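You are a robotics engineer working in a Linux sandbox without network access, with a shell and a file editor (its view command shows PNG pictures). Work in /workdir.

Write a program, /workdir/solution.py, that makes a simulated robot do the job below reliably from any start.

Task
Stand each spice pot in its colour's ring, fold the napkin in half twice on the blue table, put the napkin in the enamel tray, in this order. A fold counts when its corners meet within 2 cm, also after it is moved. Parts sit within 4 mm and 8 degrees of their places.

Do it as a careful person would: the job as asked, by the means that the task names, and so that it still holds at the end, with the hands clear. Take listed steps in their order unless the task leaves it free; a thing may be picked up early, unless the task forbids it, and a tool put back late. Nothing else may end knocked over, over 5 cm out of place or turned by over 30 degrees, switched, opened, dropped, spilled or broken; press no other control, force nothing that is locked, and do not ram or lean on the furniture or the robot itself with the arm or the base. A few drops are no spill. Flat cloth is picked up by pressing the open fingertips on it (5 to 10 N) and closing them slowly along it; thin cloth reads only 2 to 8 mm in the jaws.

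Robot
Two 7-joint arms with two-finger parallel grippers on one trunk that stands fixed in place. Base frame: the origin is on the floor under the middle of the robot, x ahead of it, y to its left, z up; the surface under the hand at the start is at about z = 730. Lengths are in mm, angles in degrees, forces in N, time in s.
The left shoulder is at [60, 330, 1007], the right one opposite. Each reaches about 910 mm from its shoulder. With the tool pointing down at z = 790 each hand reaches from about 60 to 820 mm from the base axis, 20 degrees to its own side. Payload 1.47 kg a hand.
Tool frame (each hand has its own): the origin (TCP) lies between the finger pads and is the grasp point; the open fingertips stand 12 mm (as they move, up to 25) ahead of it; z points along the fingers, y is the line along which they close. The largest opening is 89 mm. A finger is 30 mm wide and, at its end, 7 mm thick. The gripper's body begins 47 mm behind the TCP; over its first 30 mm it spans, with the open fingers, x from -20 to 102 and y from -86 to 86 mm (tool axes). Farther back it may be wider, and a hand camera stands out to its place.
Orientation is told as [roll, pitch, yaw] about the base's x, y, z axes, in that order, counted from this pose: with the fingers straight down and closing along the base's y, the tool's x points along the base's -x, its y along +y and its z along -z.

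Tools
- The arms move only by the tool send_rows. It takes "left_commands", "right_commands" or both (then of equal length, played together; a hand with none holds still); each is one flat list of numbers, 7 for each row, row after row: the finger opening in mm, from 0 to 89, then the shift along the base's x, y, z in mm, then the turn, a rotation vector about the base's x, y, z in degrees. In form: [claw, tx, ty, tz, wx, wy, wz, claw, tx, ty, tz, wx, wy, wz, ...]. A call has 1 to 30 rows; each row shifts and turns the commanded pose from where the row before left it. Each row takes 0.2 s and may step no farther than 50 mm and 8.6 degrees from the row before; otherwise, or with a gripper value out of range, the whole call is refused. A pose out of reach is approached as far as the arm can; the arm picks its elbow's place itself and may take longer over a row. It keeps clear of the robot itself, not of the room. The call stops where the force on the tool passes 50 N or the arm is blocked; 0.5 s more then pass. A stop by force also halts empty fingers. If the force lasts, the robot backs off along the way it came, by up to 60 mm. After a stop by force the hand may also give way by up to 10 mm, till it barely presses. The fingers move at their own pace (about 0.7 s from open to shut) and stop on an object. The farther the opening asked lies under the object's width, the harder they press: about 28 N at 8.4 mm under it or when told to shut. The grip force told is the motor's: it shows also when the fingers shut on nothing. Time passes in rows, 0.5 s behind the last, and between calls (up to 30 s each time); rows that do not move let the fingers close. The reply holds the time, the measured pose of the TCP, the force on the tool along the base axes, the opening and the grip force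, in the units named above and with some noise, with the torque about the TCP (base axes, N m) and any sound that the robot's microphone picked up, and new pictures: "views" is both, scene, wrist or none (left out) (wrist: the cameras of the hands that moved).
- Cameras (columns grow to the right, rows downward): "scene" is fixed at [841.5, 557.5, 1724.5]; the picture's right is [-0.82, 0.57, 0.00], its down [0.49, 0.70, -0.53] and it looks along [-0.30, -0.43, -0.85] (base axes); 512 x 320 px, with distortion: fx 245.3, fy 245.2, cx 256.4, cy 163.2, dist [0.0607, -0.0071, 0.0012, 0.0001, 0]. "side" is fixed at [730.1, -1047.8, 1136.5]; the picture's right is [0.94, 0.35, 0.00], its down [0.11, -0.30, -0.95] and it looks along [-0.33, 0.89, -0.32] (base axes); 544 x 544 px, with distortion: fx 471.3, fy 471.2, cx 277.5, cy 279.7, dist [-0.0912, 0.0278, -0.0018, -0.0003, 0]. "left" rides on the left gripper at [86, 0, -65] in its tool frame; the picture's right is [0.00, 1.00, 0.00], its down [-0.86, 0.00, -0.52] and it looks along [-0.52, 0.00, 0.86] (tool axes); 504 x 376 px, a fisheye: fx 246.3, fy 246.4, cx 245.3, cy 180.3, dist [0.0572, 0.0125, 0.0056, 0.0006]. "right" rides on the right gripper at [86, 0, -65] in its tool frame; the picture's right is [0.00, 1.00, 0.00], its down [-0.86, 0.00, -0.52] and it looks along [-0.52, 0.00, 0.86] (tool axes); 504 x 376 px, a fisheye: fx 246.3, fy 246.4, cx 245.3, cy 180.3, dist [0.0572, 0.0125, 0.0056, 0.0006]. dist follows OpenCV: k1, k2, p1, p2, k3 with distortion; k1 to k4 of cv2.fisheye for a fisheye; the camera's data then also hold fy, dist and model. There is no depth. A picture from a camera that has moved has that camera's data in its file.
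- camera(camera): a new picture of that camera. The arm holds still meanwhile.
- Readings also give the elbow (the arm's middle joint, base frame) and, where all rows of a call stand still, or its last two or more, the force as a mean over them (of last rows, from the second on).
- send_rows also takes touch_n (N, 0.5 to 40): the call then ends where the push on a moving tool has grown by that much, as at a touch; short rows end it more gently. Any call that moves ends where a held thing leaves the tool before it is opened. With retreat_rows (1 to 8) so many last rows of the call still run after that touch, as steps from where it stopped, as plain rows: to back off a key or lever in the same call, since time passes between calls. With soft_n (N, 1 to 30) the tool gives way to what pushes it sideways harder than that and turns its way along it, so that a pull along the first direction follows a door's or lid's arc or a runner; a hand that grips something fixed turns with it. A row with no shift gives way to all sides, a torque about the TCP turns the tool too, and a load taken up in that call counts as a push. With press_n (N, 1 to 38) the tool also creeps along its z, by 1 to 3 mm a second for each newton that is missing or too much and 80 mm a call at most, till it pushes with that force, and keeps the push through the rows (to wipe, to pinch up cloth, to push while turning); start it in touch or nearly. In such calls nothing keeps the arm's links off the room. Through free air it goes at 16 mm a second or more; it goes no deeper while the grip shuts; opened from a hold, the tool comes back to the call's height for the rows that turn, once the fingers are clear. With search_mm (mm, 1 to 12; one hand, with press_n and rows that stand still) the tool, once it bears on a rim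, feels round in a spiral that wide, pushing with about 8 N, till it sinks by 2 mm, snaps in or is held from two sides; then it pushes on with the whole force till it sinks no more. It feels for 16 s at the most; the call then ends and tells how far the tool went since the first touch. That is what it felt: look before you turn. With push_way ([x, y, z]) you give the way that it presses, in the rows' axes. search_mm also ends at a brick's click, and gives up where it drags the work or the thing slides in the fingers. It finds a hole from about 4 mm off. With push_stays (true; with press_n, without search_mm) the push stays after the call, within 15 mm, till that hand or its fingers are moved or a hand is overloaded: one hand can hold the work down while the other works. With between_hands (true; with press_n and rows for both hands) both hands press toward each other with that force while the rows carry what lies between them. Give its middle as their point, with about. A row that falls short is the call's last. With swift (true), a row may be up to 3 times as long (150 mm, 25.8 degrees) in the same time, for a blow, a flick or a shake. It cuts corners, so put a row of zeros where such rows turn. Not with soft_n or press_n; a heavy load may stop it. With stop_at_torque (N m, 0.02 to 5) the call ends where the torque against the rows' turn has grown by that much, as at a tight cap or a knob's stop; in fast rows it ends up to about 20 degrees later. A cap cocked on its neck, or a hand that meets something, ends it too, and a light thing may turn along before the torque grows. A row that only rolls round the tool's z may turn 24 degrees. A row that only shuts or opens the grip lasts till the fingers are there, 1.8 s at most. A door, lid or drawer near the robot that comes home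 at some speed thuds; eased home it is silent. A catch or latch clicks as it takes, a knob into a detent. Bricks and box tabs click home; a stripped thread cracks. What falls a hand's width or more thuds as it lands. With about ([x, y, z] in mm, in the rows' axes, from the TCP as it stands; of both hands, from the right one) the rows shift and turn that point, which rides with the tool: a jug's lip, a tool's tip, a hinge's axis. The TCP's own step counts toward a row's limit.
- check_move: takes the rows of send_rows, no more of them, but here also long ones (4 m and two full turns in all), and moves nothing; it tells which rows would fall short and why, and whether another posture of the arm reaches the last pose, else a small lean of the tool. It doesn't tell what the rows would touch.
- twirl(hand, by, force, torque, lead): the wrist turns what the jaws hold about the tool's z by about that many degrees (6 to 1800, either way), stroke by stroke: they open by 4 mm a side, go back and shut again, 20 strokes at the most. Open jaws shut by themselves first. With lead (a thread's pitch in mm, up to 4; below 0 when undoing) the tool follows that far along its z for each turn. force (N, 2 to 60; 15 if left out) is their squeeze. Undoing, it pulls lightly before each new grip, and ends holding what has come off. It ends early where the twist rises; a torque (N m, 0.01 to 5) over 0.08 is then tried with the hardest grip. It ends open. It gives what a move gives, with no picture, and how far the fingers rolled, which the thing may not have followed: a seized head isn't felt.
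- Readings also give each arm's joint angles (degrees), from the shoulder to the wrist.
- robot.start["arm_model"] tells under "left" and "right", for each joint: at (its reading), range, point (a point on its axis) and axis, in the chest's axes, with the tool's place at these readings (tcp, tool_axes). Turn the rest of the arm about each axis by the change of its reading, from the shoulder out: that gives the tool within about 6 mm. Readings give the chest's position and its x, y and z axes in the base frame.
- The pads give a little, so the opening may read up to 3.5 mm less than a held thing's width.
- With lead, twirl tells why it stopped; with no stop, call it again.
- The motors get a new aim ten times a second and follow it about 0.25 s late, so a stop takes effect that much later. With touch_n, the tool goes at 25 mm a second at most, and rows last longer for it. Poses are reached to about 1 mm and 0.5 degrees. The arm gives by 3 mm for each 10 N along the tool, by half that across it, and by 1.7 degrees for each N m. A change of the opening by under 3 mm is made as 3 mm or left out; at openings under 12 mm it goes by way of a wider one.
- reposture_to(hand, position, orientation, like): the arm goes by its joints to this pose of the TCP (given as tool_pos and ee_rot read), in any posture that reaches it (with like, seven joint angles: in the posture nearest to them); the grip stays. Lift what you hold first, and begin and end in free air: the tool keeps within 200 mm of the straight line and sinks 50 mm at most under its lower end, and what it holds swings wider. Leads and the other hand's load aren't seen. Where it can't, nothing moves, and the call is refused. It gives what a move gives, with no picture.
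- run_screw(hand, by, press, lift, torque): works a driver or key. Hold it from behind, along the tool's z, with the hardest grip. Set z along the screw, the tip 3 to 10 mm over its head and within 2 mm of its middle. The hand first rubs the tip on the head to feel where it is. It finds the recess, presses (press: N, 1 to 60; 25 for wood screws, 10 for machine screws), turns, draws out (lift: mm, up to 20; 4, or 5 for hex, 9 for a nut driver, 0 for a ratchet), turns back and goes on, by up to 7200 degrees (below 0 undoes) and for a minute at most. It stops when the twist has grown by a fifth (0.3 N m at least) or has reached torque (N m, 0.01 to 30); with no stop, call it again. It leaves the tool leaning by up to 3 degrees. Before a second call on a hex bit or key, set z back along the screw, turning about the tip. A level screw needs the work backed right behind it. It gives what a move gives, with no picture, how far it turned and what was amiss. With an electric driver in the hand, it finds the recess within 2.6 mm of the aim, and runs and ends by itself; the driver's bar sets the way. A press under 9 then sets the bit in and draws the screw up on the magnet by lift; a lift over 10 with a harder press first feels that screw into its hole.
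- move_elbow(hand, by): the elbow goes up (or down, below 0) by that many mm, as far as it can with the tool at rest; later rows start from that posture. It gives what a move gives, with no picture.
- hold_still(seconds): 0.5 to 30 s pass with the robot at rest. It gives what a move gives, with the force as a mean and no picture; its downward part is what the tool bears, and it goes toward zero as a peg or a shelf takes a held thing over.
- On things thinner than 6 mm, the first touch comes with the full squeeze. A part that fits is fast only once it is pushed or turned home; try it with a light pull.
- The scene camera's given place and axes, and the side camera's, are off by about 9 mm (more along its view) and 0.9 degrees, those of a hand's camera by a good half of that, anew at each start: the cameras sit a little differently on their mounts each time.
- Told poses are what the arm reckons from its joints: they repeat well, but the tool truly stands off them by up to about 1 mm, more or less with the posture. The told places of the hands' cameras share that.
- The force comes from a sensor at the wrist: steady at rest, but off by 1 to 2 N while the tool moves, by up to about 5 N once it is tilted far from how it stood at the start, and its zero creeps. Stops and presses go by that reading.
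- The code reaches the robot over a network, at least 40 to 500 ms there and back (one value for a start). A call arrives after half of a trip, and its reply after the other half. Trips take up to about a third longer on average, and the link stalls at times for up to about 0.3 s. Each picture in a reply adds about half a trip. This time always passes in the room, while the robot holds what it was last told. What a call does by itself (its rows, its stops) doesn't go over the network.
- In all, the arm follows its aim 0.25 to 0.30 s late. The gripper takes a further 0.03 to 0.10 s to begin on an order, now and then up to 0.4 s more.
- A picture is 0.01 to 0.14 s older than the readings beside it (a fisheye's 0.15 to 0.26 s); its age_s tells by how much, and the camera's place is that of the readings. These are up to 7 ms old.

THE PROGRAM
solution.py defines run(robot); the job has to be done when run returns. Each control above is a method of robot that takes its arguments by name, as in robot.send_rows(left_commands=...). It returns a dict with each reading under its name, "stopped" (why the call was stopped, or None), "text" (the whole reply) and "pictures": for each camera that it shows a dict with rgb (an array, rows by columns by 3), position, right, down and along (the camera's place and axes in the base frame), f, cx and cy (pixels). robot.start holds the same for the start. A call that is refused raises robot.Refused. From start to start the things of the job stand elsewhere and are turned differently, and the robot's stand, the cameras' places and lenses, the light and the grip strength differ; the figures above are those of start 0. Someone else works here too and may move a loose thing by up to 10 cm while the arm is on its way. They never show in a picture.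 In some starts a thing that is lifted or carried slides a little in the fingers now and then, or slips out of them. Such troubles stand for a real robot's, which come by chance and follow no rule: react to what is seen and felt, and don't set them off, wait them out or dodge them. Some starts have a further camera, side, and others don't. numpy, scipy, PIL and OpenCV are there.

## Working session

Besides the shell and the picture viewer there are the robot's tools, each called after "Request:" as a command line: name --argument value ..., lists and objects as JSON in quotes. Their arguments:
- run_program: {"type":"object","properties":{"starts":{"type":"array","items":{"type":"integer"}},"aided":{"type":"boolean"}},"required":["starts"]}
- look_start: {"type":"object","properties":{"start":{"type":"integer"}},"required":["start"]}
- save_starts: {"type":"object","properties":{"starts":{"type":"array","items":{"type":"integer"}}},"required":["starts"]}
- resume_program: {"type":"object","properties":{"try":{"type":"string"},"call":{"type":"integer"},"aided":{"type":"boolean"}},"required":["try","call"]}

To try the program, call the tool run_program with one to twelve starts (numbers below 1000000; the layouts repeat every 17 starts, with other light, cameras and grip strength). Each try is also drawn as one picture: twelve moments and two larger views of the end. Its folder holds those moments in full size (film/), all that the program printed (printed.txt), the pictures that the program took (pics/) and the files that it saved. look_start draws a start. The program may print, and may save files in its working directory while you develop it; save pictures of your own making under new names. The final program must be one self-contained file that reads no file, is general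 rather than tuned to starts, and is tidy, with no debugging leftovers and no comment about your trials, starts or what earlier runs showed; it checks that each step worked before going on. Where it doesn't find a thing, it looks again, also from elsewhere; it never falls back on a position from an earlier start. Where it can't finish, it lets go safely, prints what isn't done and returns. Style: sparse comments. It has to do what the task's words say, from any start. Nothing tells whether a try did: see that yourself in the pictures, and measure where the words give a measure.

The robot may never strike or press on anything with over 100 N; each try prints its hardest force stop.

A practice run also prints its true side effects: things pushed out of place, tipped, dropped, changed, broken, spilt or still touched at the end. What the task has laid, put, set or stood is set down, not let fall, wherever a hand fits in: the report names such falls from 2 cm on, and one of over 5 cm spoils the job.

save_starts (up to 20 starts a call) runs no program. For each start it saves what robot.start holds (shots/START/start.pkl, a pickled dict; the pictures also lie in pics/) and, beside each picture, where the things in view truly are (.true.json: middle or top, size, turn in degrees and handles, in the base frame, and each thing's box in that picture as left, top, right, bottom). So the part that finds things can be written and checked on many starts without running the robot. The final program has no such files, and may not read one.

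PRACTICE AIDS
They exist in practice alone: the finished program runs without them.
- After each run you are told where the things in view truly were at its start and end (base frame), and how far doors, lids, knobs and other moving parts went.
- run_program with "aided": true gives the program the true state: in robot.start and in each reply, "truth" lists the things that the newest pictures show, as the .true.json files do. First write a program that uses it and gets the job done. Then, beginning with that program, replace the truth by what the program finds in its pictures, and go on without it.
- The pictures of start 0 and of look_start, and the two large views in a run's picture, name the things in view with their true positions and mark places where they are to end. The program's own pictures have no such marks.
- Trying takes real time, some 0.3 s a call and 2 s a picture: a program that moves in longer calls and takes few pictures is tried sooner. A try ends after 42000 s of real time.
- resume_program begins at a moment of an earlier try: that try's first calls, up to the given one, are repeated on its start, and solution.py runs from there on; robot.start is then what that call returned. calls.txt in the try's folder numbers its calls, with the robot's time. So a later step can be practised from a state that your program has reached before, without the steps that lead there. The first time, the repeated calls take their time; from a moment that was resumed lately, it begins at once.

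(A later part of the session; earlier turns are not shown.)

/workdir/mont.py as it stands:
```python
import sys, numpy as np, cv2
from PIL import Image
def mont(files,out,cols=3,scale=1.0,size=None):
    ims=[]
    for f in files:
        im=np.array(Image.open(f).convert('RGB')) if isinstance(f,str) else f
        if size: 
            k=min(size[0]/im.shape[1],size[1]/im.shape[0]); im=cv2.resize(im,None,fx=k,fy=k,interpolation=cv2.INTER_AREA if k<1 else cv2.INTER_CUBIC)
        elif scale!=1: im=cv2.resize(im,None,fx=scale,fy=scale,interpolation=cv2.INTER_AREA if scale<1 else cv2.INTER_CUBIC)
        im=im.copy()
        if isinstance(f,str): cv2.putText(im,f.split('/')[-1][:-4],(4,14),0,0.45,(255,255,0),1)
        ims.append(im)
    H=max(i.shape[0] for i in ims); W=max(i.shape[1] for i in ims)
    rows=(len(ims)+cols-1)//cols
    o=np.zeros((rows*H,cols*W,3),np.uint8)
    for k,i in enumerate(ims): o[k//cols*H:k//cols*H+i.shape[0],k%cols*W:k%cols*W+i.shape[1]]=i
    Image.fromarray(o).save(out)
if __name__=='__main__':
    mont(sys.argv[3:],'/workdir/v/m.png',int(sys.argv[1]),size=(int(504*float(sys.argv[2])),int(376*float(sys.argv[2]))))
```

View /workdir/v/m.png

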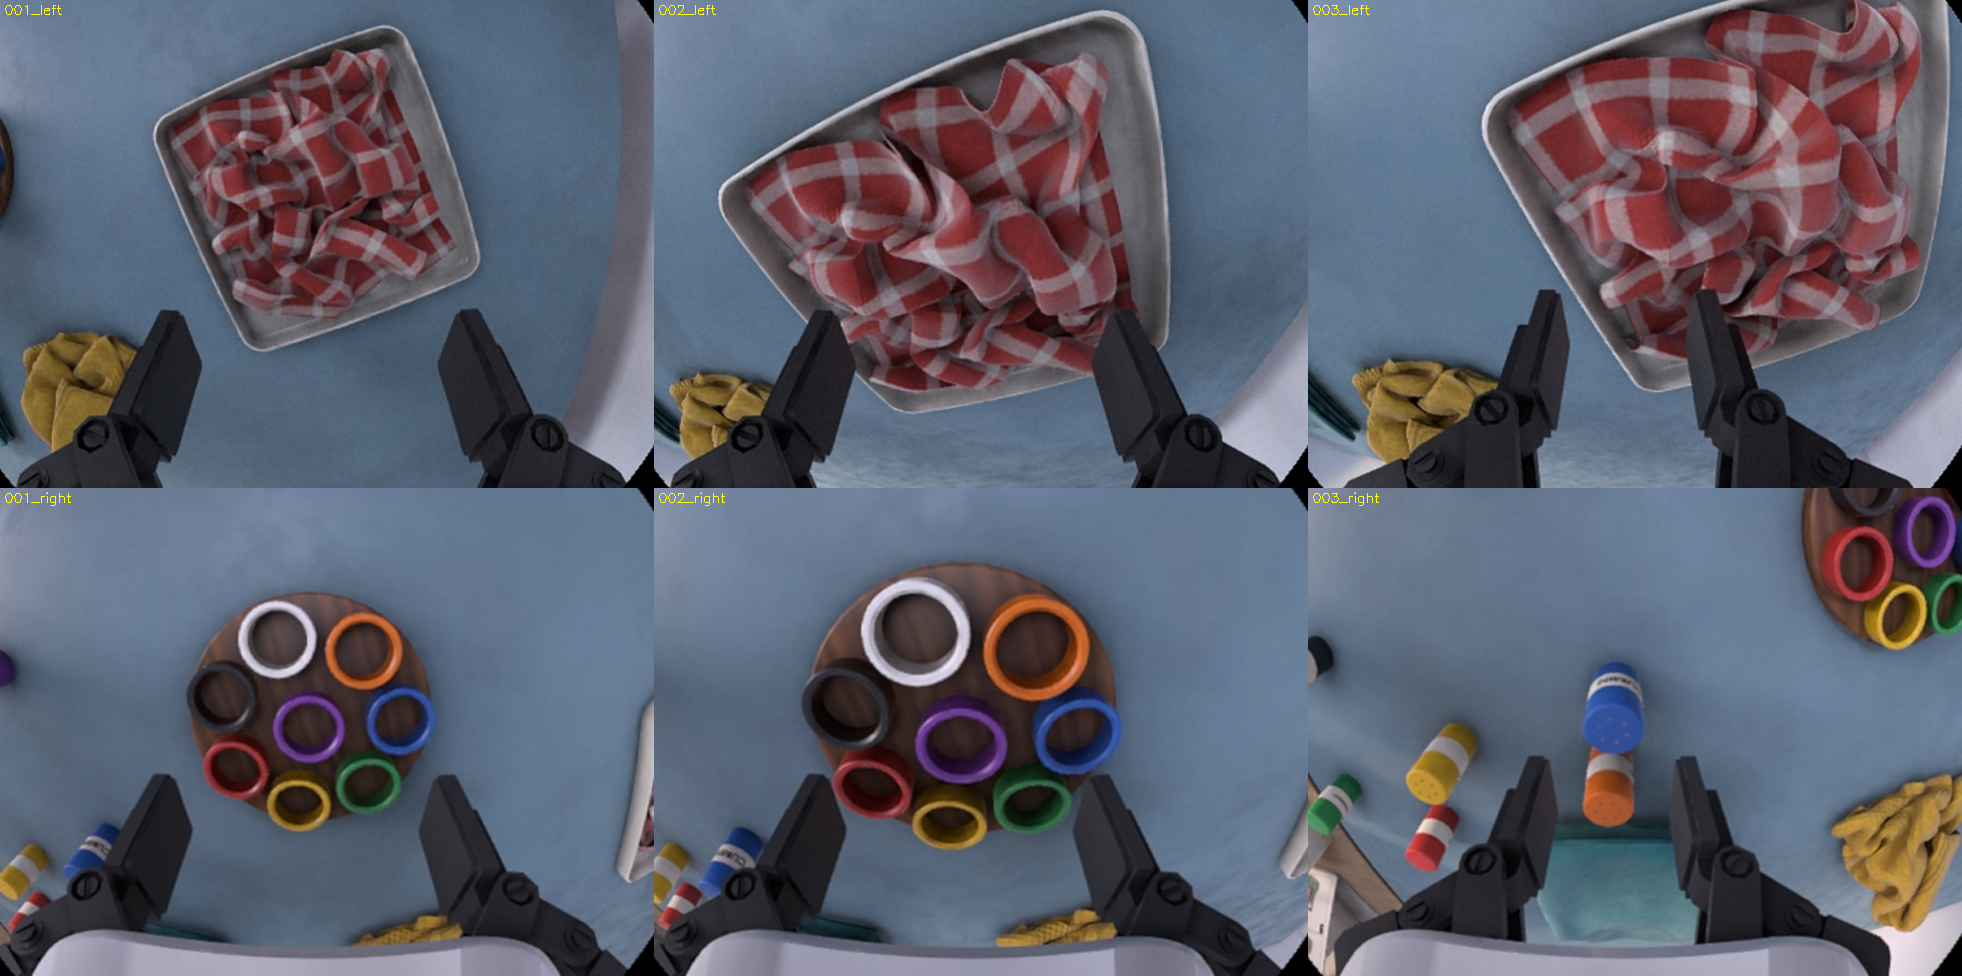

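```bash
cd /workdir; cat > dev.py <<'E'
import numpy as np, pickle, os, time, sys
from scipy.spatial.transform import Rotation as Rot
np.set_printoptions(precision=1,suppress=True,linewidth=200)
DOWN=np.diag([-1.,1,-1])
def ori(yaw=0,pitch=0,roll=0):
    return Rot.from_euler('ZYX',[yaw,pitch,roll],degrees=True).as_matrix()@DOWN
class Dev:
    def __init__(s,robot):
        s.robot=robot; s.r=robot.start; s.T={}; s.take(robot.start)
        s.claw={h:(0 if s.r[h+'_finger_gap']<12 else round(s.r[h+'_finger_gap'])) for h in('left','right')}
        s.n=0
    def take(s,r):
        if 'left_tool_pos' in r: s.r=r
        for t in r.get('truth',[]): s.T[t['name']]=t
        return r
    def pose(s,h):
        r=s.r; return np.array(r[h+'_tool_pos']),Rot.from_euler('xyz',r[h+'_ee_rot'],degrees=True).as_matrix()@DOWN
    def log(s,hands,tag=''):
        r=s.r
        print(tag,'t',r['t'],r['stopped'] or '',*[f"| {h} {r[h+'_tool_pos']} {r[h+'_ee_rot']} F{r[h+'_contact_force']} gap {r[h+'_finger_gap']} g{r[h+'_gripper_force']}" for h in hands])
        for l in r['text'].split('\n'):
            if not l.startswith(('t:','left_','right_','chest','left joints','right joints')): print('     >',l[:300])
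    def rows(s,tag='',**kw):
        hands=[h for h in('left','right') if h in kw]
        for h in hands:
            a=np.array(kw.pop(h),float).reshape(-1,7); s.claw[h]=a[-1,0]; kw[h+'_commands']=a.ravel().tolist()
        t=time.time(); s.take(s.robot.send_rows(**kw)); s.log(hands,f'{tag} ({time.time()-t:.1f}s)')
        return s.r
    def path(s,step=40,tag='',**kw):
        """each hand: list of (p,R,claw); None keeps"""
        hands=[h for h in('left','right') if h in kw]; W={h:kw.pop(h) for h in hands}
        cur={h:(*s.pose(h),s.claw[h]) for h in hands}; out={h:[] for h in hands}
        for i in range(len(W[hands[0]])):
            n=1;D={}
            for h in hands:
                w=list(W[h][i])+[None]*3; p0,R0,c0=cur[h]
                p=p0 if w[0] is None else np.array(w[0],float); R=R0 if w[1] is None else w[1]; c=c0 if w[2] is None else w[2]
                d=p-p0; v=Rot.from_matrix(R@R0.T).as_rotvec(degrees=True); D[h]=(d,v,c); cur[h]=(p,R,c)
                n=max(n,int(np.ceil(np.linalg.norm(d)/step)),int(np.ceil(np.linalg.norm(v)/8)))
            for h,(d,v,c) in D.items(): out[h]+=[[c,*(d/n),*(v/n)]]*n
        N=len(out[hands[0]]); views=kw.pop('views',None)
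        for i in range(0,N,30):
            k=dict(kw)
            if views and i+30>=N: k['views']=views
            r=s.rows(tag=tag,**{h:out[h][i:i+30] for h in hands},**k)
            if r['stopped']: break
        return r
    def go(s,h,p=None,R=None,c=None,**kw): return s.path(**{h:[(p,R,c)]},**kw)
    def cam(s,c):
        r=s.robot.camera(camera=c); s.take(r); return r['pictures'][c]
    def nap(s):
        t=s.T['napkin']; print('   NAPKIN',t['own_corners'],t['lies_open'],t['top_z'],{k:v for k,v in t.items() if k not in('name','centre','corners','own_corners','lies_open','top_z','box')}); return np.array(t['own_corners'])
E
cat > solution.py <<'E'
import sys; sys.path.insert(0,'/workdir')
from dev import *
def run(robot):
    d=Dev(robot); h='left'
    p=np.array([380,200,800.])
    d.go(h,p,ori(30))
    d.rows(left=[[89,0,0,0,0,0,0]]*2)
    d.rows(left=[[89,0,0,0,0,0,0]]*2)
    for i in range(3): d.rows(left=[[89,10,0,0,0,0,0]])
    d.rows(left=[[89,0,0,0,0,0,0]]*2)
    for c in (89,60,40,20,0):
        d.go(h,[400,200,765],ori(30),c)
        d.rows(left=[[c,0,0,-3,0,0,0]]*10,touch_n=3,tag='touch')
        d.rows(left=[[c,0,0,0,0,0,0]]*3)
    d.go(h,[400,200,765],ori(30),40)
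    d.rows(left=[[40,0,0,-3,0,0,0]]*10,touch_n=3,tag='touch')
    d.rows(left=[[40,0,0,0,0,0,0]]*3,press_n=7)
    d.rows(left=[[c,0,0,0,0,0,0] for c in (35,30,25,20,15,10,5,0,0)],press_n=7)
    d.rows(left=[[0,0,0,0,0,0,0]]*3)
    d.go(h,[400,200,900],ori(30),40)
    r=robot.check_move(left_commands=[40,400,-600,-150,0,0,0]); print(r)
    r=robot.check_move(left_commands=[40,0,0,0,0,0,-90]); print(r)
    r=robot.camera(camera='left'); print(list(r)); print(r['text'])
E
```

```text
(no output)
```

Request:
run_program --starts '[5]' --aided true

```text
start 5: the program ran to its end; ended at 41 s after 31 calls; force stops 0; side effects: none; picture: runs/003_start5/film.png
truly, at the start (base frame, mm): spice stand middle [548.0, -306.0, 743.0], turned -89.0 degrees; salt pot middle [447.0, -472.0, 758.0], turned 93.0 degrees; pepper pot middle [526.0, -462.0, 758.0], turned -37.0 degrees; chilli pot middle [431.0, -278.0, 758.0], turned -115.0 degrees; turmeric pot middle [618.0, -467.0, 758.0], turned 65.0 degrees; coriander pot middle [743.0, -465.0, 758.0], turned -32.0 degrees; cumin pot middle [463.0, -546.0, 758.0], turned -77.0 degrees; ginger pot middle [567.0, -519.0, 758.0], turned -179.0 degrees; cloves pot middle [350.0, -302.0, 758.0], turned 116.0 degrees; napkin middle [679.0, 411.0, 749.0], its own corners [[565.0, 458.0, 735.0], [634.0, 261.0, 735.0], [787.0, 335.0, 735.0], [718.0, 545.0, 735.0]], 39% lying open; blue table top [640.0, 45.0, 730.0], turned -90.0 degrees; linen tray top [681.0, 411.0, 734.0], turned -64.0 degrees; folded teal t-shirt middle [778.0, -262.0, 761.0], turned -89.0 degrees; folded teal t-shirt middle [789.0, -269.0, 740.0], turned -91.0 degrees
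truly, at the end (base frame, mm): spice stand middle [548.0, -306.0, 743.0], turned -89.0 degrees; salt pot middle [447.0, -472.0, 758.0], turned 93.0 degrees; pepper pot middle [526.0, -462.0, 758.0], turned -37.0 degrees; chilli pot middle [431.0, -278.0, 758.0], turned -115.0 degrees; turmeric pot middle [618.0, -467.0, 758.0], turned 65.0 degrees; coriander pot middle [743.0, -465.0, 758.0], turned -32.0 degrees; cumin pot middle [463.0, -546.0, 758.0], turned -77.0 degrees; ginger pot middle [567.0, -519.0, 758.0], turned -179.0 degrees; cloves pot middle [350.0, -302.0, 758.0], turned 116.0 degrees; napkin middle [679.0, 411.0, 749.0], its own corners [[565.0, 458.0, 735.0], [634.0, 261.0, 735.0], [787.0, 335.0, 735.0], [718.0, 545.0, 735.0]], 39% lying open; blue table top [640.0, 45.0, 730.0], turned -90.0 degrees; linen tray top [681.0, 411.0, 734.0], turned -64.0 degrees; folded teal t-shirt middle [778.0, -262.0, 761.0], turned -89.0 degrees; yellow t-shirt middle [730.0, 53.0, 763.0], its own corners (two of the hem, then the upper outer ends) [[677.0, -26.0, 732.0], [657.0, 149.0, 735.0], [725.0, 120.0, 731.0], [733.0, 31.0, 731.0]], the middle of its top edge [747.0, 117.0, 732.0], 18% lying open; enamel tray middle [681.0, 411.0, 742.0], turned -64.0 degrees; folded teal t-shirt middle [789.0, -269.0, 740.0], turned -91.0 degrees
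_top_z': [730.0, 756.0]}, {'name': 'salt pot', 'centre': [447.0, -472.0, 758.0], 'size': [30.0, 30.0, 56.0], 'yaw': 93.0, 'tilt': 0, 'foot_top_z': [730.0, 786.0]}, {'name': 'pepper pot', 'centre': [526.0, -462.0, 758.0], 'size': [30.0, 30.0, 56.0], 'yaw': -37.0, 'tilt': 0, 'foot_top_z': [730.0, 786.0]}, {'name': 'chilli pot', 'centre': [431.0, -278.0, 758.0], 'size': [30.0, 30.0, 56.0], 'yaw': -115.0, 'tilt': 0, 'foot_top_z': [730.0, 786.0]}, {'name': 'turmeric pot', 'centre': [618.0, -467.0, 758.0], 'size': [30.0, 30.0, 56.0], 'yaw': 65.0, 'tilt': 0, 'foot_top_z': [730.0, 786.0]}, {'name': 'coriander pot', 'centre': [743.0, -465.0, 758.0], 'size': [30.0, 30.0, 56.0], 'yaw': -32.0, 'tilt': 0, 'foot_top_z': [730.0, 786.0]}, {'name': 'cumin pot', 'centre': [463.0, -546.0, 758.0], 'size': [30.0, 30.0, 56.0], 'yaw': -77.0, 'tilt': 0, 'foot_top_z': [730.0, 786.0]}, {'name': 'ginger pot', 'centre': [567.0, -519.0, 758.0], 'size': [30.0, 30.0, 56.0], 'yaw': -179.0, 'tilt': 0, 'foot_top_z': [730.0, 786.0]}, {'name': 'cloves pot', 'centre': [350.0, -302.0, 758.0], 'size': [30.0, 30.0, 56.0], 'yaw': 116.0, 'tilt': 0, 'foot_top_z': [730.0, 786.0]}, {'name': 'napkin', 'centre': [679.0, 411.0, 749.0], 'corners': [[718.0, 545.0, 735.0], [549.0, 447.0, 744.0], [634.0, 261.0, 735.0], [800.0, 366.0, 735.0]], 'top_z': 786.0, 'own_corners': [[565.0, 458.0, 735.0], [634.0, 261.0, 735.0], [787.0, 335.0, 735.0], [718.0, 545.0, 735.0]], 'lies_open': 0.39}, {'name': 'blue table', 'top': [640.0, 45.0, 730.0], 'size': [1280.0, 860.0], 'yaw': -90.0}, {'name': 'linen tray', 'top': [681.0, 411.0, 734.0], 'size': [230.0, 230.0], 'yaw': -64.0}, {'name': 'folded teal t-shirt', 'centre': [778.0, -262.0, 761.0], 'size': [189.0, 229.0, 21.0], 'yaw': -89.0, 'tilt': 0, 'foot_top_z': [751.0, 772.0]}, {'name':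 'yellow t-shirt', 'centre': [730.0, 53.0, 763.0], 'corners': [[789.0, 147.0, 734.0], [631.0, 118.0, 741.0], [694.0, -59.0, 742.0], [809.0, 36.0, 800.0]], 'top_z': 834.0, 'own_corners': [[677.0, -26.0, 732.0], [657.0, 149.0, 735.0], [725.0, 120.0, 731.0], [733.0, 31.0, 731.0]], 'lies_open': 0.18, 'neck': [747.0, 117.0, 732.0]}, {'name': 'enamel tray', 'centre': [681.0, 411.0, 742.0], 'size': [236.0, 236.0, 24.0], 'yaw': -64.0, 'tilt': 0, 'foot_top_z': [730.0, 754.0]}, {'name': 'folded teal t-shirt', 'centre': [789.0, -269.0, 740.0], 'size': [189.0, 229.0, 21.0], 'yaw': -91.0, 'tilt': 0, 'foot_top_z': [728.0, 752.0]}], 'pictures': {}}
['stopped', 'text', 'taken', 'truth', 'pictures']
taken
```

```bash
cd /workdir; cut -c1-420 runs/003_start5/printed.txt
```

```text
 (1.8s) t 2.4  | left [380.1, 201.4, 799.9] [0.0, -0.1, 30.2] F[0.0, 0.2, 0.0] gap 88.9 g0.1
 (0.7s) t 3.4  | left [380.3, 201.2, 800.2] [-0.1, -0.1, 30.1] F[0.1, 0.1, -0.2] gap 88.9 g0.1
 (0.8s) t 4.4  | left [380.3, 201.2, 800.2] [0.0, -0.1, 30.1] F[0.0, 0.2, -0.2] gap 88.9 g0.0
 (0.6s) t 5.2  | left [389.9, 200.2, 800.4] [0.0, -0.1, 30.2] F[0.0, 0.2, -0.2] gap 88.9 g0.0
 (0.8s) t 6.0  | left [400.6, 200.8, 800.4] [0.0, -0.1, 30.2] F[-0.1, -0.1, 0.1] gap 88.9 g0.2
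 (0.6s) t 6.8  | left [410.4, 200.7, 800.2] [0.0, -0.1, 30.2] F[0.0, -0.2, 0.1] gap 88.9 g0.1
 (0.7s) t 7.8  | left [410.2, 200.5, 800.3] [0.0, -0.1, 30.2] F[-0.2, -0.2, 0.1] gap 88.9 g0.1
 (0.6s) t 8.7  | left [400.2, 200.4, 765.1] [0.2, 0.4, 29.7] F[0.2, -0.3, -0.2] gap 88.9 g0.0
touch (1.8s) t 11.1 stopped in row 9 (left hand): the force on the tool changed by as much as was asked; the commanded pose now lies on the row's line, as far along as the tool got | left [399.9, 200.2, 743.0] [0.1, 0.3, 29.7] F[0.0, 0.4, 1.1] gap 88.9 g0.6
     > stopped in row 9 (left hand): the force on the tool changed by as much as was asked; the commanded pose now lies on the row's line, as far along as the tool got
 (1.1s) t 12.4  | left [399.9, 200.2, 743.0] [0.1, 0.3, 29.7] F[0.0, 0.1, 0.7] gap 88.9 g0.4
 (1.0s) t 13.7  | left [400.2, 199.8, 765.0] [0.2, -0.2, 30.2] F[-0.1, -0.1, -0.4] gap 60.1 g0.1
touch (1.4s) t 15.6 stopped in row 7 (left hand): the force on the tool changed by as much as was asked; the commanded pose now lies on the row's line, as far along as the tool got | left [400.0, 200.2, 751.7] [0.1, -0.1, 30.2] F[-0.2, 0.1, 0.7] gap 60.1 g0.0
     > stopped in row 7 (left hand): the force on the tool changed by as much as was asked; the commanded pose now lies on the row's line, as far along as the tool got
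 (0.9s) t 16.9  | left [400.0, 200.3, 751.7] [0.1, -0.2, 30.2] F[0.2, 0.1, 0.7] gap 60.1 g0.9
 (1.1s) t 18.2  | left [400.3, 199.1, 764.8] [-0.1, 0.2, 30.1] F[-0.2, -0.1, -0.4] gap 40.0 g0.0
touch (1.2s) t 19.9 stopped in row 5 (left hand): the force on the tool changed by as much as was asked; the commanded pose now lies on the row's line, as far along as the tool got | left [399.9, 199.3, 754.9] [-0.1, 0.2, 30.1] F[0.1, -0.1, 0.1] gap 40.0 g0.0
     > stopped in row 5 (left hand): the force on the tool changed by as much as was asked; the commanded pose now lies on the row's line, as far along as the tool got
 (0.9s) t 21.1  | left [399.9, 199.3, 754.9] [-0.1, 0.2, 30.1] F[0.1, -0.2, 0.0] gap 40.0 g0.1
 (0.9s) t 22.4  | left [400.2, 200.7, 764.8] [0.1, -0.3, 29.6] F[0.0, 0.1, 0.0] gap 20.0 g0.0
touch (1.3s) t 24.0 stopped in row 5 (left hand): the force on the tool changed by as much as was asked; the commanded pose now lies on the row's line, as far along as the tool got | left [400.2, 200.1, 756.0] [0.1, -0.2, 29.6] F[-0.1, 0.1, 0.5] gap 20.0 g0.2
     > stopped in row 5 (left hand): the force on the tool changed by as much as was asked; the commanded pose now lies on the row's line, as far along as the tool got
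 (0.8s) t 25.2  | left [400.2, 200.1, 756.0] [0.1, -0.2, 29.6] F[-0.2, 0.0, 0.2] gap 20.0 g0.1
 (1.0s) t 26.6  | left [400.2, 200.6, 764.7] [-0.1, 0.2, 30.1] F[-0.1, -0.2, -0.1] gap 0.0 g22.4
touch (1.3s) t 28.2 stopped in row 5 (left hand): the force on the tool changed by as much as was asked; the commanded pose now lies on the row's line, as far along as the tool got | left [400.0, 199.5, 754.9] [-0.1, 0.2, 30.1] F[-0.1, 0.1, 0.1] gap 0.0 g22.1
     > stopped in row 5 (left hand): the force on the tool changed by as much as was asked; the commanded pose now lies on the row's line, as far along as the tool got
 (1.1s) t 29.4  | left [400.1, 199.5, 754.9] [-0.1, 0.2, 30.1] F[-0.3, 0.1, 0.2] gap 0.0 g22.7
 (0.9s) t 30.8  | left [399.8, 201.2, 764.5] [0.1, -0.2, 30.1] F[0.0, -0.1, 0.0] gap 40.0 g0.1
touch (1.1s) t 32.5 stopped in row 5 (left hand): the force on the tool changed by as much as was asked; the commanded pose now lies on the row's line, as far along as the tool got | left [399.9, 200.4, 754.8] [0.1, -0.2, 30.1] F[-0.1, 0.4, 1.1] gap 40.0 g0.0
     > stopped in row 5 (left hand): the force on the tool changed by as much as was asked; the commanded pose now lies on the row's line, as far along as the tool got
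 (0.9s) t 33.7  | left [400.2, 200.1, 754.6] [0.1, -0.1, 30.0] F[-1.4, 0.3, 7.1] gap 40.5 g0.9
 (3.6s) t 38.1  | left [400.2, 200.5, 754.9] [0.0, 0.0, 30.2] F[-2.3, 1.0, 8.8] gap 0.0 g22.8
 (0.9s) t 39.3  | left [400.2, 200.5, 754.9] [0.0, 0.0, 30.2] F[-2.5, 1.0, 9.0] gap 0.0 g22.6
 (1.1s) t 40.7  | left [399.5, 200.4, 896.8] [-0.1, -0.1, 30.2] F[0.1, -0.2, -0.7] gap 40.0 g0.1
{'stopped': None, 'text': 'left hand would fall short: row 1 (row 1: the arm is stretched; short by 332.0 mm and 0.0 degrees; no clear posture reaches the last pose from here)', 'left hand would fall short': 'row 1 (row 1: the arm is stretched; short by 332.0 mm and 0.0 degrees; no clear posture reaches the last pose from here)', 'truth': [{'name': 'spice stand', 'centre': [548.0, -306.0, 743.0], 'size': [154.0, 154.
{'stopped': None, 'text': 'every row is in reach', 'every row is in reach': '', 'truth': [{'name': 'spice stand', 'centre': [548.0, -306.0, 743.0], 'size': [154.0, 154.0, 26.0], 'yaw': -89.0, 'tilt': 0, 'foot_top_z': [730.0, 756.0]}, {'name': 'salt pot', 'centre': [447.0, -472.0, 758.0], 'size': [30.0, 30.0, 56.0], 'yaw': 93.0, 'tilt': 0, 'foot_top_z': [730.0, 786.0]}, {'name': 'pepper pot', 'centre': [526.0, -462.0,
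['stopped', 'text', 'taken', 'truth', 'pictures']
taken
```

```bash
cd /workdir; cat >> dev.py <<'E'
    def tip(s,c): return float(np.interp(c,[0,20,40,60,89],[25,26,24.8,21.7,12.5]))
    def pinch(s,h,p,yaw,c=30,z=734,force=7,above=60):
        R=ori(yaw); p=np.array([p[0],p[1],z+s.tip(c)])
        s.path(**{h:[(p+[0,0,above],R,c),(p+[0,0,12],R,c)]})
        s.rows(**{h:[[c,0,0,-3,0,0,0]]*8},touch_n=3,tag='touch')
        s.rows(**{h:[[c,0,0,0,0,0,0]]*2+[[k,0,0,0,0,0,0] for k in list(np.arange(c-4,0,-4.))+[0,0]]},press_n=force,tag='pinch')
def quiet():
    sys.stdout=open('log.txt','w',buffering=1)
E
sed -i "s/if not l.startswith(('t:',/if not l.startswith(('stopped in','t:',/; s/r\['stopped'\] or '',/(r['stopped'] or '')[:75],/" dev.py
cat > solution.py <<'E'
import sys; sys.path.insert(0,'/workdir')
from dev import *
def run(robot):
    quiet(); d=Dev(robot); h='left'
    C=d.nap(); c=C.mean(0)
    u=(c-C[1])[:2]; u/=np.linalg.norm(u)
    d.go('right',[420,-150,900],ori(-10))
    d.pinch(h,C[1][:2]+u*32,np.degrees(np.arctan2(u[1],u[0]))-60+0)
    d.cam('left'); d.nap()
    p=d.pose(h)[0]
    d.go(h,p+[0,0,100],views='wrist'); d.nap()
    d.go(h,p+[0,0,460]); d.cam('side'); d.nap()
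    d.go(h,[450,150,1220]); d.cam('side'); d.cam('left'); d.nap()
    d.path(left=[([520,250,1150],),([300,100,800],)]); d.cam('side'); d.cam('left'); d.cam('scene'); d.nap()
E
```

```text
(no output)
```

Request:
run_program --starts '[5]' --aided true

```text
start 5: the program ran to its end; ended at 26 s after 15 calls; force stops 0; side effects: none; picture: runs/004_start5/film.png
truly, at the start (base frame, mm): spice stand middle [548.0, -306.0, 743.0], turned -89.0 degrees; salt pot middle [447.0, -472.0, 758.0], turned 93.0 degrees; pepper pot middle [526.0, -462.0, 758.0], turned -37.0 degrees; chilli pot middle [431.0, -278.0, 758.0], turned -115.0 degrees; turmeric pot middle [618.0, -467.0, 758.0], turned 65.0 degrees; coriander pot middle [743.0, -465.0, 758.0], turned -32.0 degrees; cumin pot middle [463.0, -546.0, 758.0], turned -77.0 degrees; ginger pot middle [567.0, -519.0, 758.0], turned -179.0 degrees; cloves pot middle [350.0, -302.0, 758.0], turned 116.0 degrees; napkin middle [679.0, 411.0, 749.0], its own corners [[565.0, 458.0, 735.0], [634.0, 261.0, 735.0], [787.0, 335.0, 735.0], [718.0, 545.0, 735.0]], 39% lying open; blue table top [640.0, 45.0, 730.0], turned -90.0 degrees; linen tray top [681.0, 411.0, 734.0], turned -64.0 degrees; folded teal t-shirt middle [778.0, -262.0, 761.0], turned -89.0 degrees; folded teal t-shirt middle [789.0, -269.0, 740.0], turned -91.0 degrees
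truly, at the end (base frame, mm): spice stand middle [548.0, -306.0, 743.0], turned -89.0 degrees; salt pot middle [447.0, -472.0, 758.0], turned 93.0 degrees; pepper pot middle [526.0, -462.0, 758.0], turned -37.0 degrees; chilli pot middle [431.0, -278.0, 758.0], turned -115.0 degrees; turmeric pot middle [618.0, -467.0, 758.0], turned 65.0 degrees; coriander pot middle [743.0, -465.0, 758.0], turned -32.0 degrees; cumin pot middle [463.0, -546.0, 758.0], turned -77.0 degrees; ginger pot middle [567.0, -519.0, 758.0], turned -179.0 degrees; cloves pot middle [350.0, -302.0, 758.0], turned 116.0 degrees; napkin middle [679.0, 413.0, 749.0], its own corners [[561.0, 463.0, 735.0], [630.0, 265.0, 735.0], [789.0, 337.0, 735.0], [723.0, 548.0, 735.0]], 40% lying open; blue table top [640.0, 45.0, 730.0], turned -90.0 degrees; linen tray top [682.0, 412.0, 734.0], turned -64.0 degrees; yellow t-shirt middle [730.0, 53.0, 763.0], its own corners (two of the hem, then the upper outer ends) [[677.0, -26.0, 732.0], [657.0, 149.0, 735.0], [725.0, 120.0, 731.0], [733.0, 31.0, 731.0]], the middle of its top edge [747.0, 117.0, 732.0], 18% lying open; folded teal t-shirt middle [778.0, -262.0, 761.0], turned -89.0 degrees; folded teal t-shirt middle [789.0, -269.0, 740.0], turned -91.0 degrees
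```

```bash
cd /workdir; cat > last.sh <<'E'
ls -d /workdir/runs/* | tail -1
E
chmod +x last.sh; R=$(./last.sh); cut -c1-260 $R/log.txt; python3 mont.py 3 1.0 $(ls $R/pics/*.png | grep -v 000_)
```

```text
   NAPKIN [[565.0, 458.0, 735.0], [634.0, 261.0, 735.0], [787.0, 335.0, 735.0], [718.0, 545.0, 735.0]] 0.39 786.0 {}
 (1.2s) t 1.6  | right [419.8, -150.3, 899.4] [-0.1, -0.1, -10.0] F[-0.5, 0.1, -0.1] gap 88.9 g0.2
 (3.1s) t 4.8  | left [643.2, 291.7, 772.2] [0.1, -0.1, 13.1] F[0.3, -0.2, 0.8] gap 29.9 g0.9
touch (3.2s) t 5.8 stopped in row 2 (left hand): the force on the tool changed by as much as w | left [642.8, 291.6, 772.1] [0.1, -0.1, 13.1] F[-0.6, 0.0, 1.1] gap 29.9 g0.0
pinch (28.5s) t 15.1  | left [645.3, 291.9, 760.7] [0.0, -0.3, 13.1] F[-0.2, 0.0, 7.9] gap 1.1 g0.0
   NAPKIN [[561.0, 463.0, 735.0], [631.0, 267.0, 735.0], [789.0, 337.0, 735.0], [723.0, 548.0, 735.0]] 0.4 785.0 {}
 (2.9s) t 16.4  | left [642.8, 292.1, 855.0] [0.1, -0.2, 13.1] F[0.1, 0.0, -0.3] gap 0.0 g22.6
   NAPKIN [[561.0, 463.0, 735.0], [630.0, 265.0, 735.0], [789.0, 337.0, 735.0], [723.0, 548.0, 735.0]] 0.4 785.0 {}
 (2.0s) t 19.0  | left [643.5, 292.1, 1163.0] [0.1, -0.1, 13.1] F[0.0, -0.1, -0.2] gap 0.0 g22.7
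     > left hand out of reach, approached as far as the arm can: row 9 (row 9: the arm is stretched; short by 22.0 mm and 0.0 degrees)
   NAPKIN [[561.0, 463.0, 735.0], [630.0, 265.0, 735.0], [789.0, 337.0, 735.0], [723.0, 548.0, 735.0]] 0.4 785.0 {}
 (2.0s) t 22.1  | left [450.7, 149.9, 1219.3] [0.1, -0.1, 13.1] F[0.0, 0.1, -0.3] gap 0.0 g23.1
   NAPKIN [[561.0, 463.0, 735.0], [630.0, 265.0, 735.0], [789.0, 337.0, 735.0], [723.0, 548.0, 735.0]] 0.4 785.0 {}
 (2.8s) t 25.9  | left [300.2, 99.9, 799.3] [0.2, -0.2, 13.1] F[0.0, 0.0, 0.0] gap 0.0 g22.8
   NAPKIN [[561.0, 463.0, 735.0], [630.0, 265.0, 735.0], [789.0, 337.0, 735.0], [723.0, 548.0, 735.0]] 0.4 785.0 {}
```

View /workdir/v/m.png

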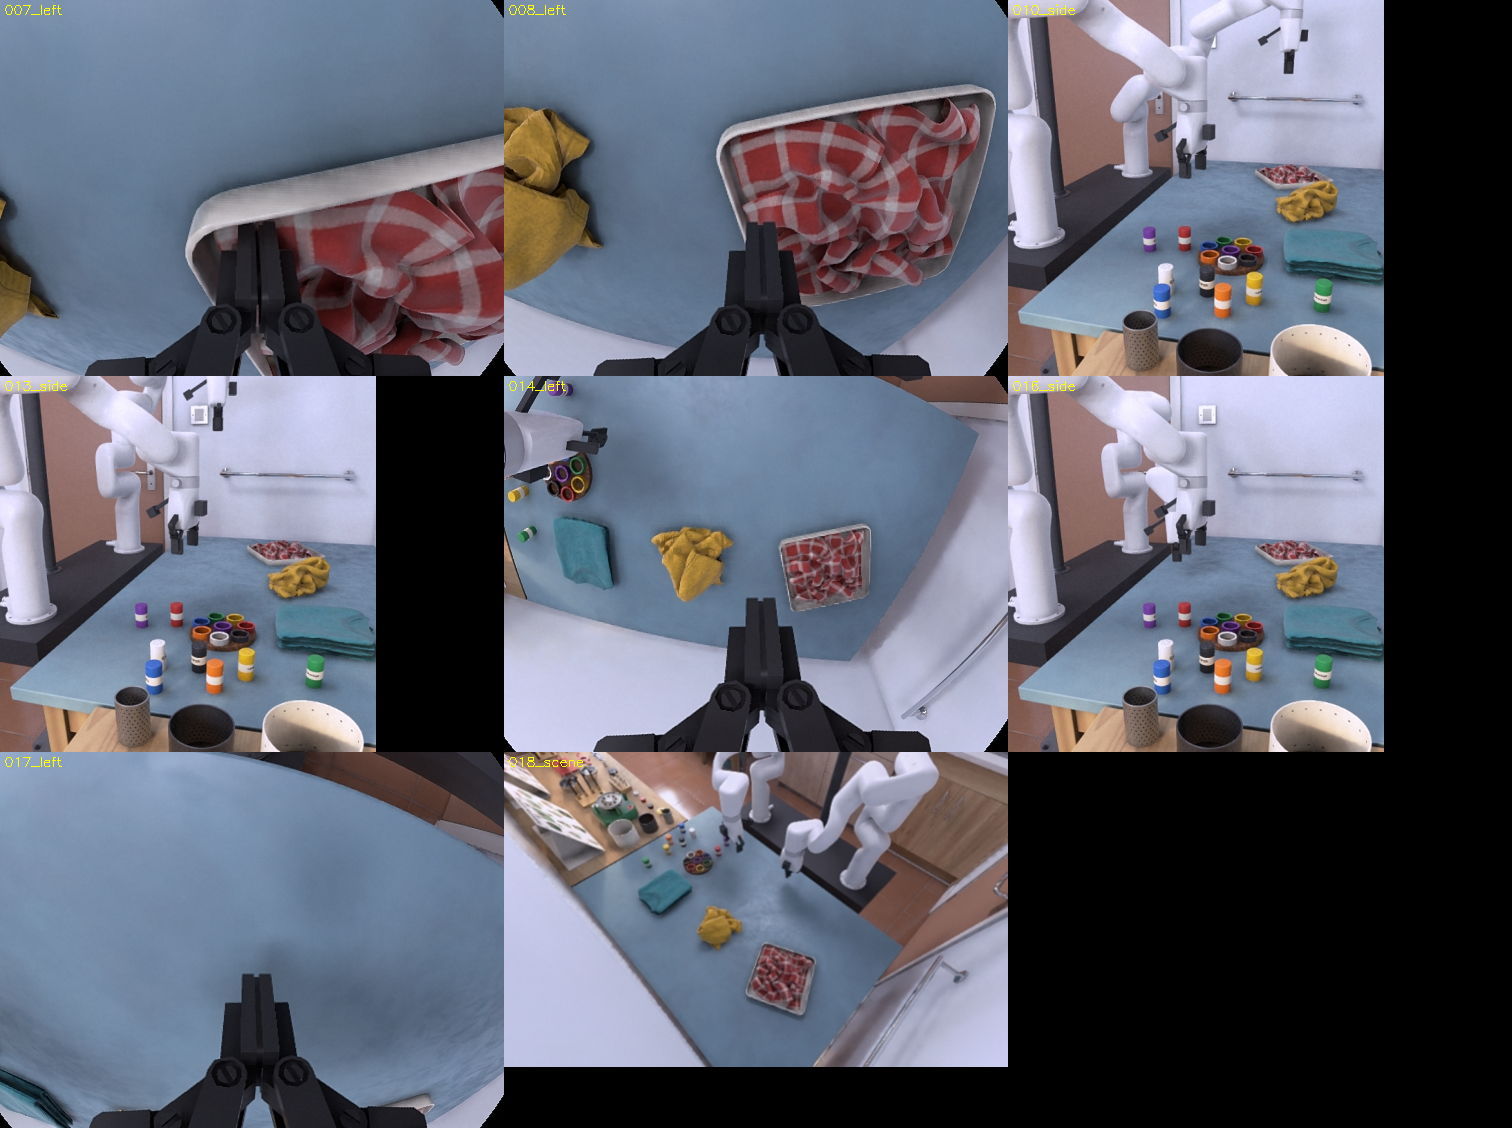

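```bash
cd /workdir; python3 - <<'E'
s=open('dev.py').read()
i=s.index('    def pinch'); j=s.index('def quiet')
s=s[:i]+'''    def pinch(s,h,p,yaw,c=30,z=734,force=7,above=60,rate=4.,look=False):
        R=ori(yaw); p=np.array([p[0],p[1],z+s.tip(c)])
        s.path(**{h:[(p+[0,0,above],R,c),(p+[0,0,5],R,c)]})
        s.rows(**{h:[[c,0,0,0,0,0,0]]*3},press_n=force,tag='press',**({'views':'wrist'} if look else {}))
        s.rows(**{h:[[k,0,0,0,0,0,0] for k in list(np.arange(c-rate,0,-rate))+[0,0]]},press_n=force,tag='pinch')
'''+s[j:]
open('dev.py','w').write(s)
E
cat > solution.py <<'E'
import sys; sys.path.insert(0,'/workdir')
from dev import *
def run(robot):
    quiet(); d=Dev(robot); h='left'
    C=d.nap(); c=C.mean(0)
    u=(c-C[1])[:2]; u/=np.linalg.norm(u)
    d.go('right',[420,-150,900],ori(-10))
    d.pinch(h,C[1][:2]+u*52,np.degrees(np.arctan2(u[1],u[0]))-90+0,c=50,look=True)
    d.cam('left'); d.nap()
    p=d.pose(h)[0]
    d.go(h,p+[0,0,100],views='wrist'); d.nap()
    if d.r['left_finger_gap']<0.3: return
    d.go(h,[600,290,1150]); d.cam('side'); d.nap()
    d.go(h,[450,150,1220]); d.cam('side'); d.cam('left'); d.nap()
    d.path(left=[([520,250,1150],),([300,100,800],)]); d.cam('side'); d.cam('left'); d.cam('scene'); d.nap()
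E
```

```text
(no output)
```

Request:
run_program --starts '[5]' --aided true

```text
start 5: the program ran to its end; ended at 22 s after 15 calls; force stops 0; side effects: napkin is still touched; picture: runs/005_start5/film.png
truly, at the start (base frame, mm): spice stand middle [548.0, -306.0, 743.0], turned -89.0 degrees; salt pot middle [447.0, -472.0, 758.0], turned 93.0 degrees; pepper pot middle [526.0, -462.0, 758.0], turned -37.0 degrees; chilli pot middle [431.0, -278.0, 758.0], turned -115.0 degrees; turmeric pot middle [618.0, -467.0, 758.0], turned 65.0 degrees; coriander pot middle [743.0, -465.0, 758.0], turned -32.0 degrees; cumin pot middle [463.0, -546.0, 758.0], turned -77.0 degrees; ginger pot middle [567.0, -519.0, 758.0], turned -179.0 degrees; cloves pot middle [350.0, -302.0, 758.0], turned 116.0 degrees; napkin middle [679.0, 411.0, 749.0], its own corners [[565.0, 458.0, 735.0], [634.0, 261.0, 735.0], [787.0, 335.0, 735.0], [718.0, 545.0, 735.0]], 39% lying open; blue table top [640.0, 45.0, 730.0], turned -90.0 degrees; linen tray top [681.0, 411.0, 734.0], turned -64.0 degrees; folded teal t-shirt middle [778.0, -262.0, 761.0], turned -89.0 degrees; folded teal t-shirt middle [789.0, -269.0, 740.0], turned -91.0 degrees
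truly, at the end (base frame, mm): spice stand middle [548.0, -306.0, 743.0], turned -89.0 degrees; salt pot middle [447.0, -472.0, 758.0], turned 93.0 degrees; pepper pot middle [526.0, -462.0, 758.0], turned -37.0 degrees; chilli pot middle [431.0, -278.0, 758.0], turned -115.0 degrees; turmeric pot middle [618.0, -467.0, 758.0], turned 65.0 degrees; coriander pot middle [743.0, -465.0, 758.0], turned -32.0 degrees; cumin pot middle [463.0, -546.0, 758.0], turned -77.0 degrees; ginger pot middle [567.0, -519.0, 758.0], turned -179.0 degrees; cloves pot middle [350.0, -302.0, 758.0], turned 116.0 degrees; napkin middle [398.0, 161.0, 753.0], its own corners [[332.0, 262.0, 731.0], [306.0, 91.0, 760.0], [471.0, 163.0, 754.0], [512.0, 186.0, 731.0]], 27% lying open; blue table top [640.0, 45.0, 730.0], turned -90.0 degrees; linen tray top [681.0, 411.0, 734.0], turned -64.0 degrees; yellow t-shirt middle [730.0, 53.0, 763.0], its own corners (two of the hem, then the upper outer ends) [[677.0, -26.0, 732.0], [657.0, 149.0, 735.0], [725.0, 120.0, 731.0], [733.0, 31.0, 731.0]], the middle of its top edge [747.0, 117.0, 732.0], 18% lying open; folded teal t-shirt middle [778.0, -262.0, 761.0], turned -89.0 degrees; folded teal t-shirt middle [789.0, -269.0, 740.0], turned -91.0 degrees
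```

```bash
cd /workdir; cat > show.sh <<'E'
R=$(/workdir/last.sh); echo $R; cut -c1-${3:-230} $R/log.txt; cd /workdir; python3 mont.py ${1:-4} ${2:-0.9} $(ls $R/pics/*.png | grep -v 000_)
E
chmod +x show.sh; ./show.sh
```

```text
/workdir/runs/005_start5
   NAPKIN [[565.0, 458.0, 735.0], [634.0, 261.0, 735.0], [787.0, 335.0, 735.0], [718.0, 545.0, 735.0]] 0.39 786.0 {}
 (0.9s) t 1.6  | right [420.6, -150.0, 899.8] [-0.2, 0.1, -10.1] F[-0.2, 0.1, -0.1] gap 88.9 g0.2
 (3.6s) t 5.4  | left [649.3, 310.7, 761.5] [0.2, 0.1, -16.8] F[-0.1, 0.1, -0.1] gap 49.9 g0.2
press (4.3s) t 6.6  | left [651.4, 310.0, 758.9] [0.4, -0.3, -16.8] F[-1.2, 0.4, 7.0] gap 50.4 g1.2
pinch (15.0s) t 12.3  | left [651.7, 309.7, 761.3] [0.1, -0.6, -17.1] F[-0.6, -0.7, 7.1] gap 3.3 g20.1
   NAPKIN [[564.0, 459.0, 735.0], [654.0, 291.0, 735.0], [790.0, 336.0, 735.0], [719.0, 545.0, 735.0]] 0.39 787.0 {}
 (6.4s) t 13.6  | left [649.4, 310.8, 856.5] [-0.1, 0.1, -17.1] F[0.4, 0.0, -0.4] gap 2.4 g17.8
   NAPKIN [[564.0, 459.0, 735.0], [655.0, 301.0, 816.0], [791.0, 337.0, 735.0], [720.0, 545.0, 735.0]] 0.39 854.0 {}
 (9.3s) t 15.9  | left [599.5, 290.4, 1149.7] [-0.1, 0.2, -17.1] F[0.1, 0.2, -0.6] gap 2.4 g17.7
   NAPKIN [[514.0, 384.0, 882.0], [605.0, 281.0, 1109.0], [675.0, 264.0, 930.0], [617.0, 276.0, 774.0]] 0.14 1147.0 {}
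 (5.6s) t 17.8  | left [450.1, 150.2, 1219.9] [-0.1, 0.1, -17.0] F[0.1, 0.4, -0.4] gap 2.4 g17.8
   NAPKIN [[343.0, 183.0, 945.0], [455.0, 140.0, 1180.0], [528.0, 127.0, 1000.0], [447.0, 123.0, 847.0]] 0.13 1217.0 {}
 (13.0s) t 21.6  | left [300.1, 100.4, 800.1] [0.1, 0.0, -16.7] F[0.0, -0.1, -0.1] gap 2.4 g18.0
   NAPKIN [[332.0, 262.0, 731.0], [306.0, 91.0, 760.0], [471.0, 163.0, 754.0], [512.0, 186.0, 731.0]] 0.27 799.0 {}
```

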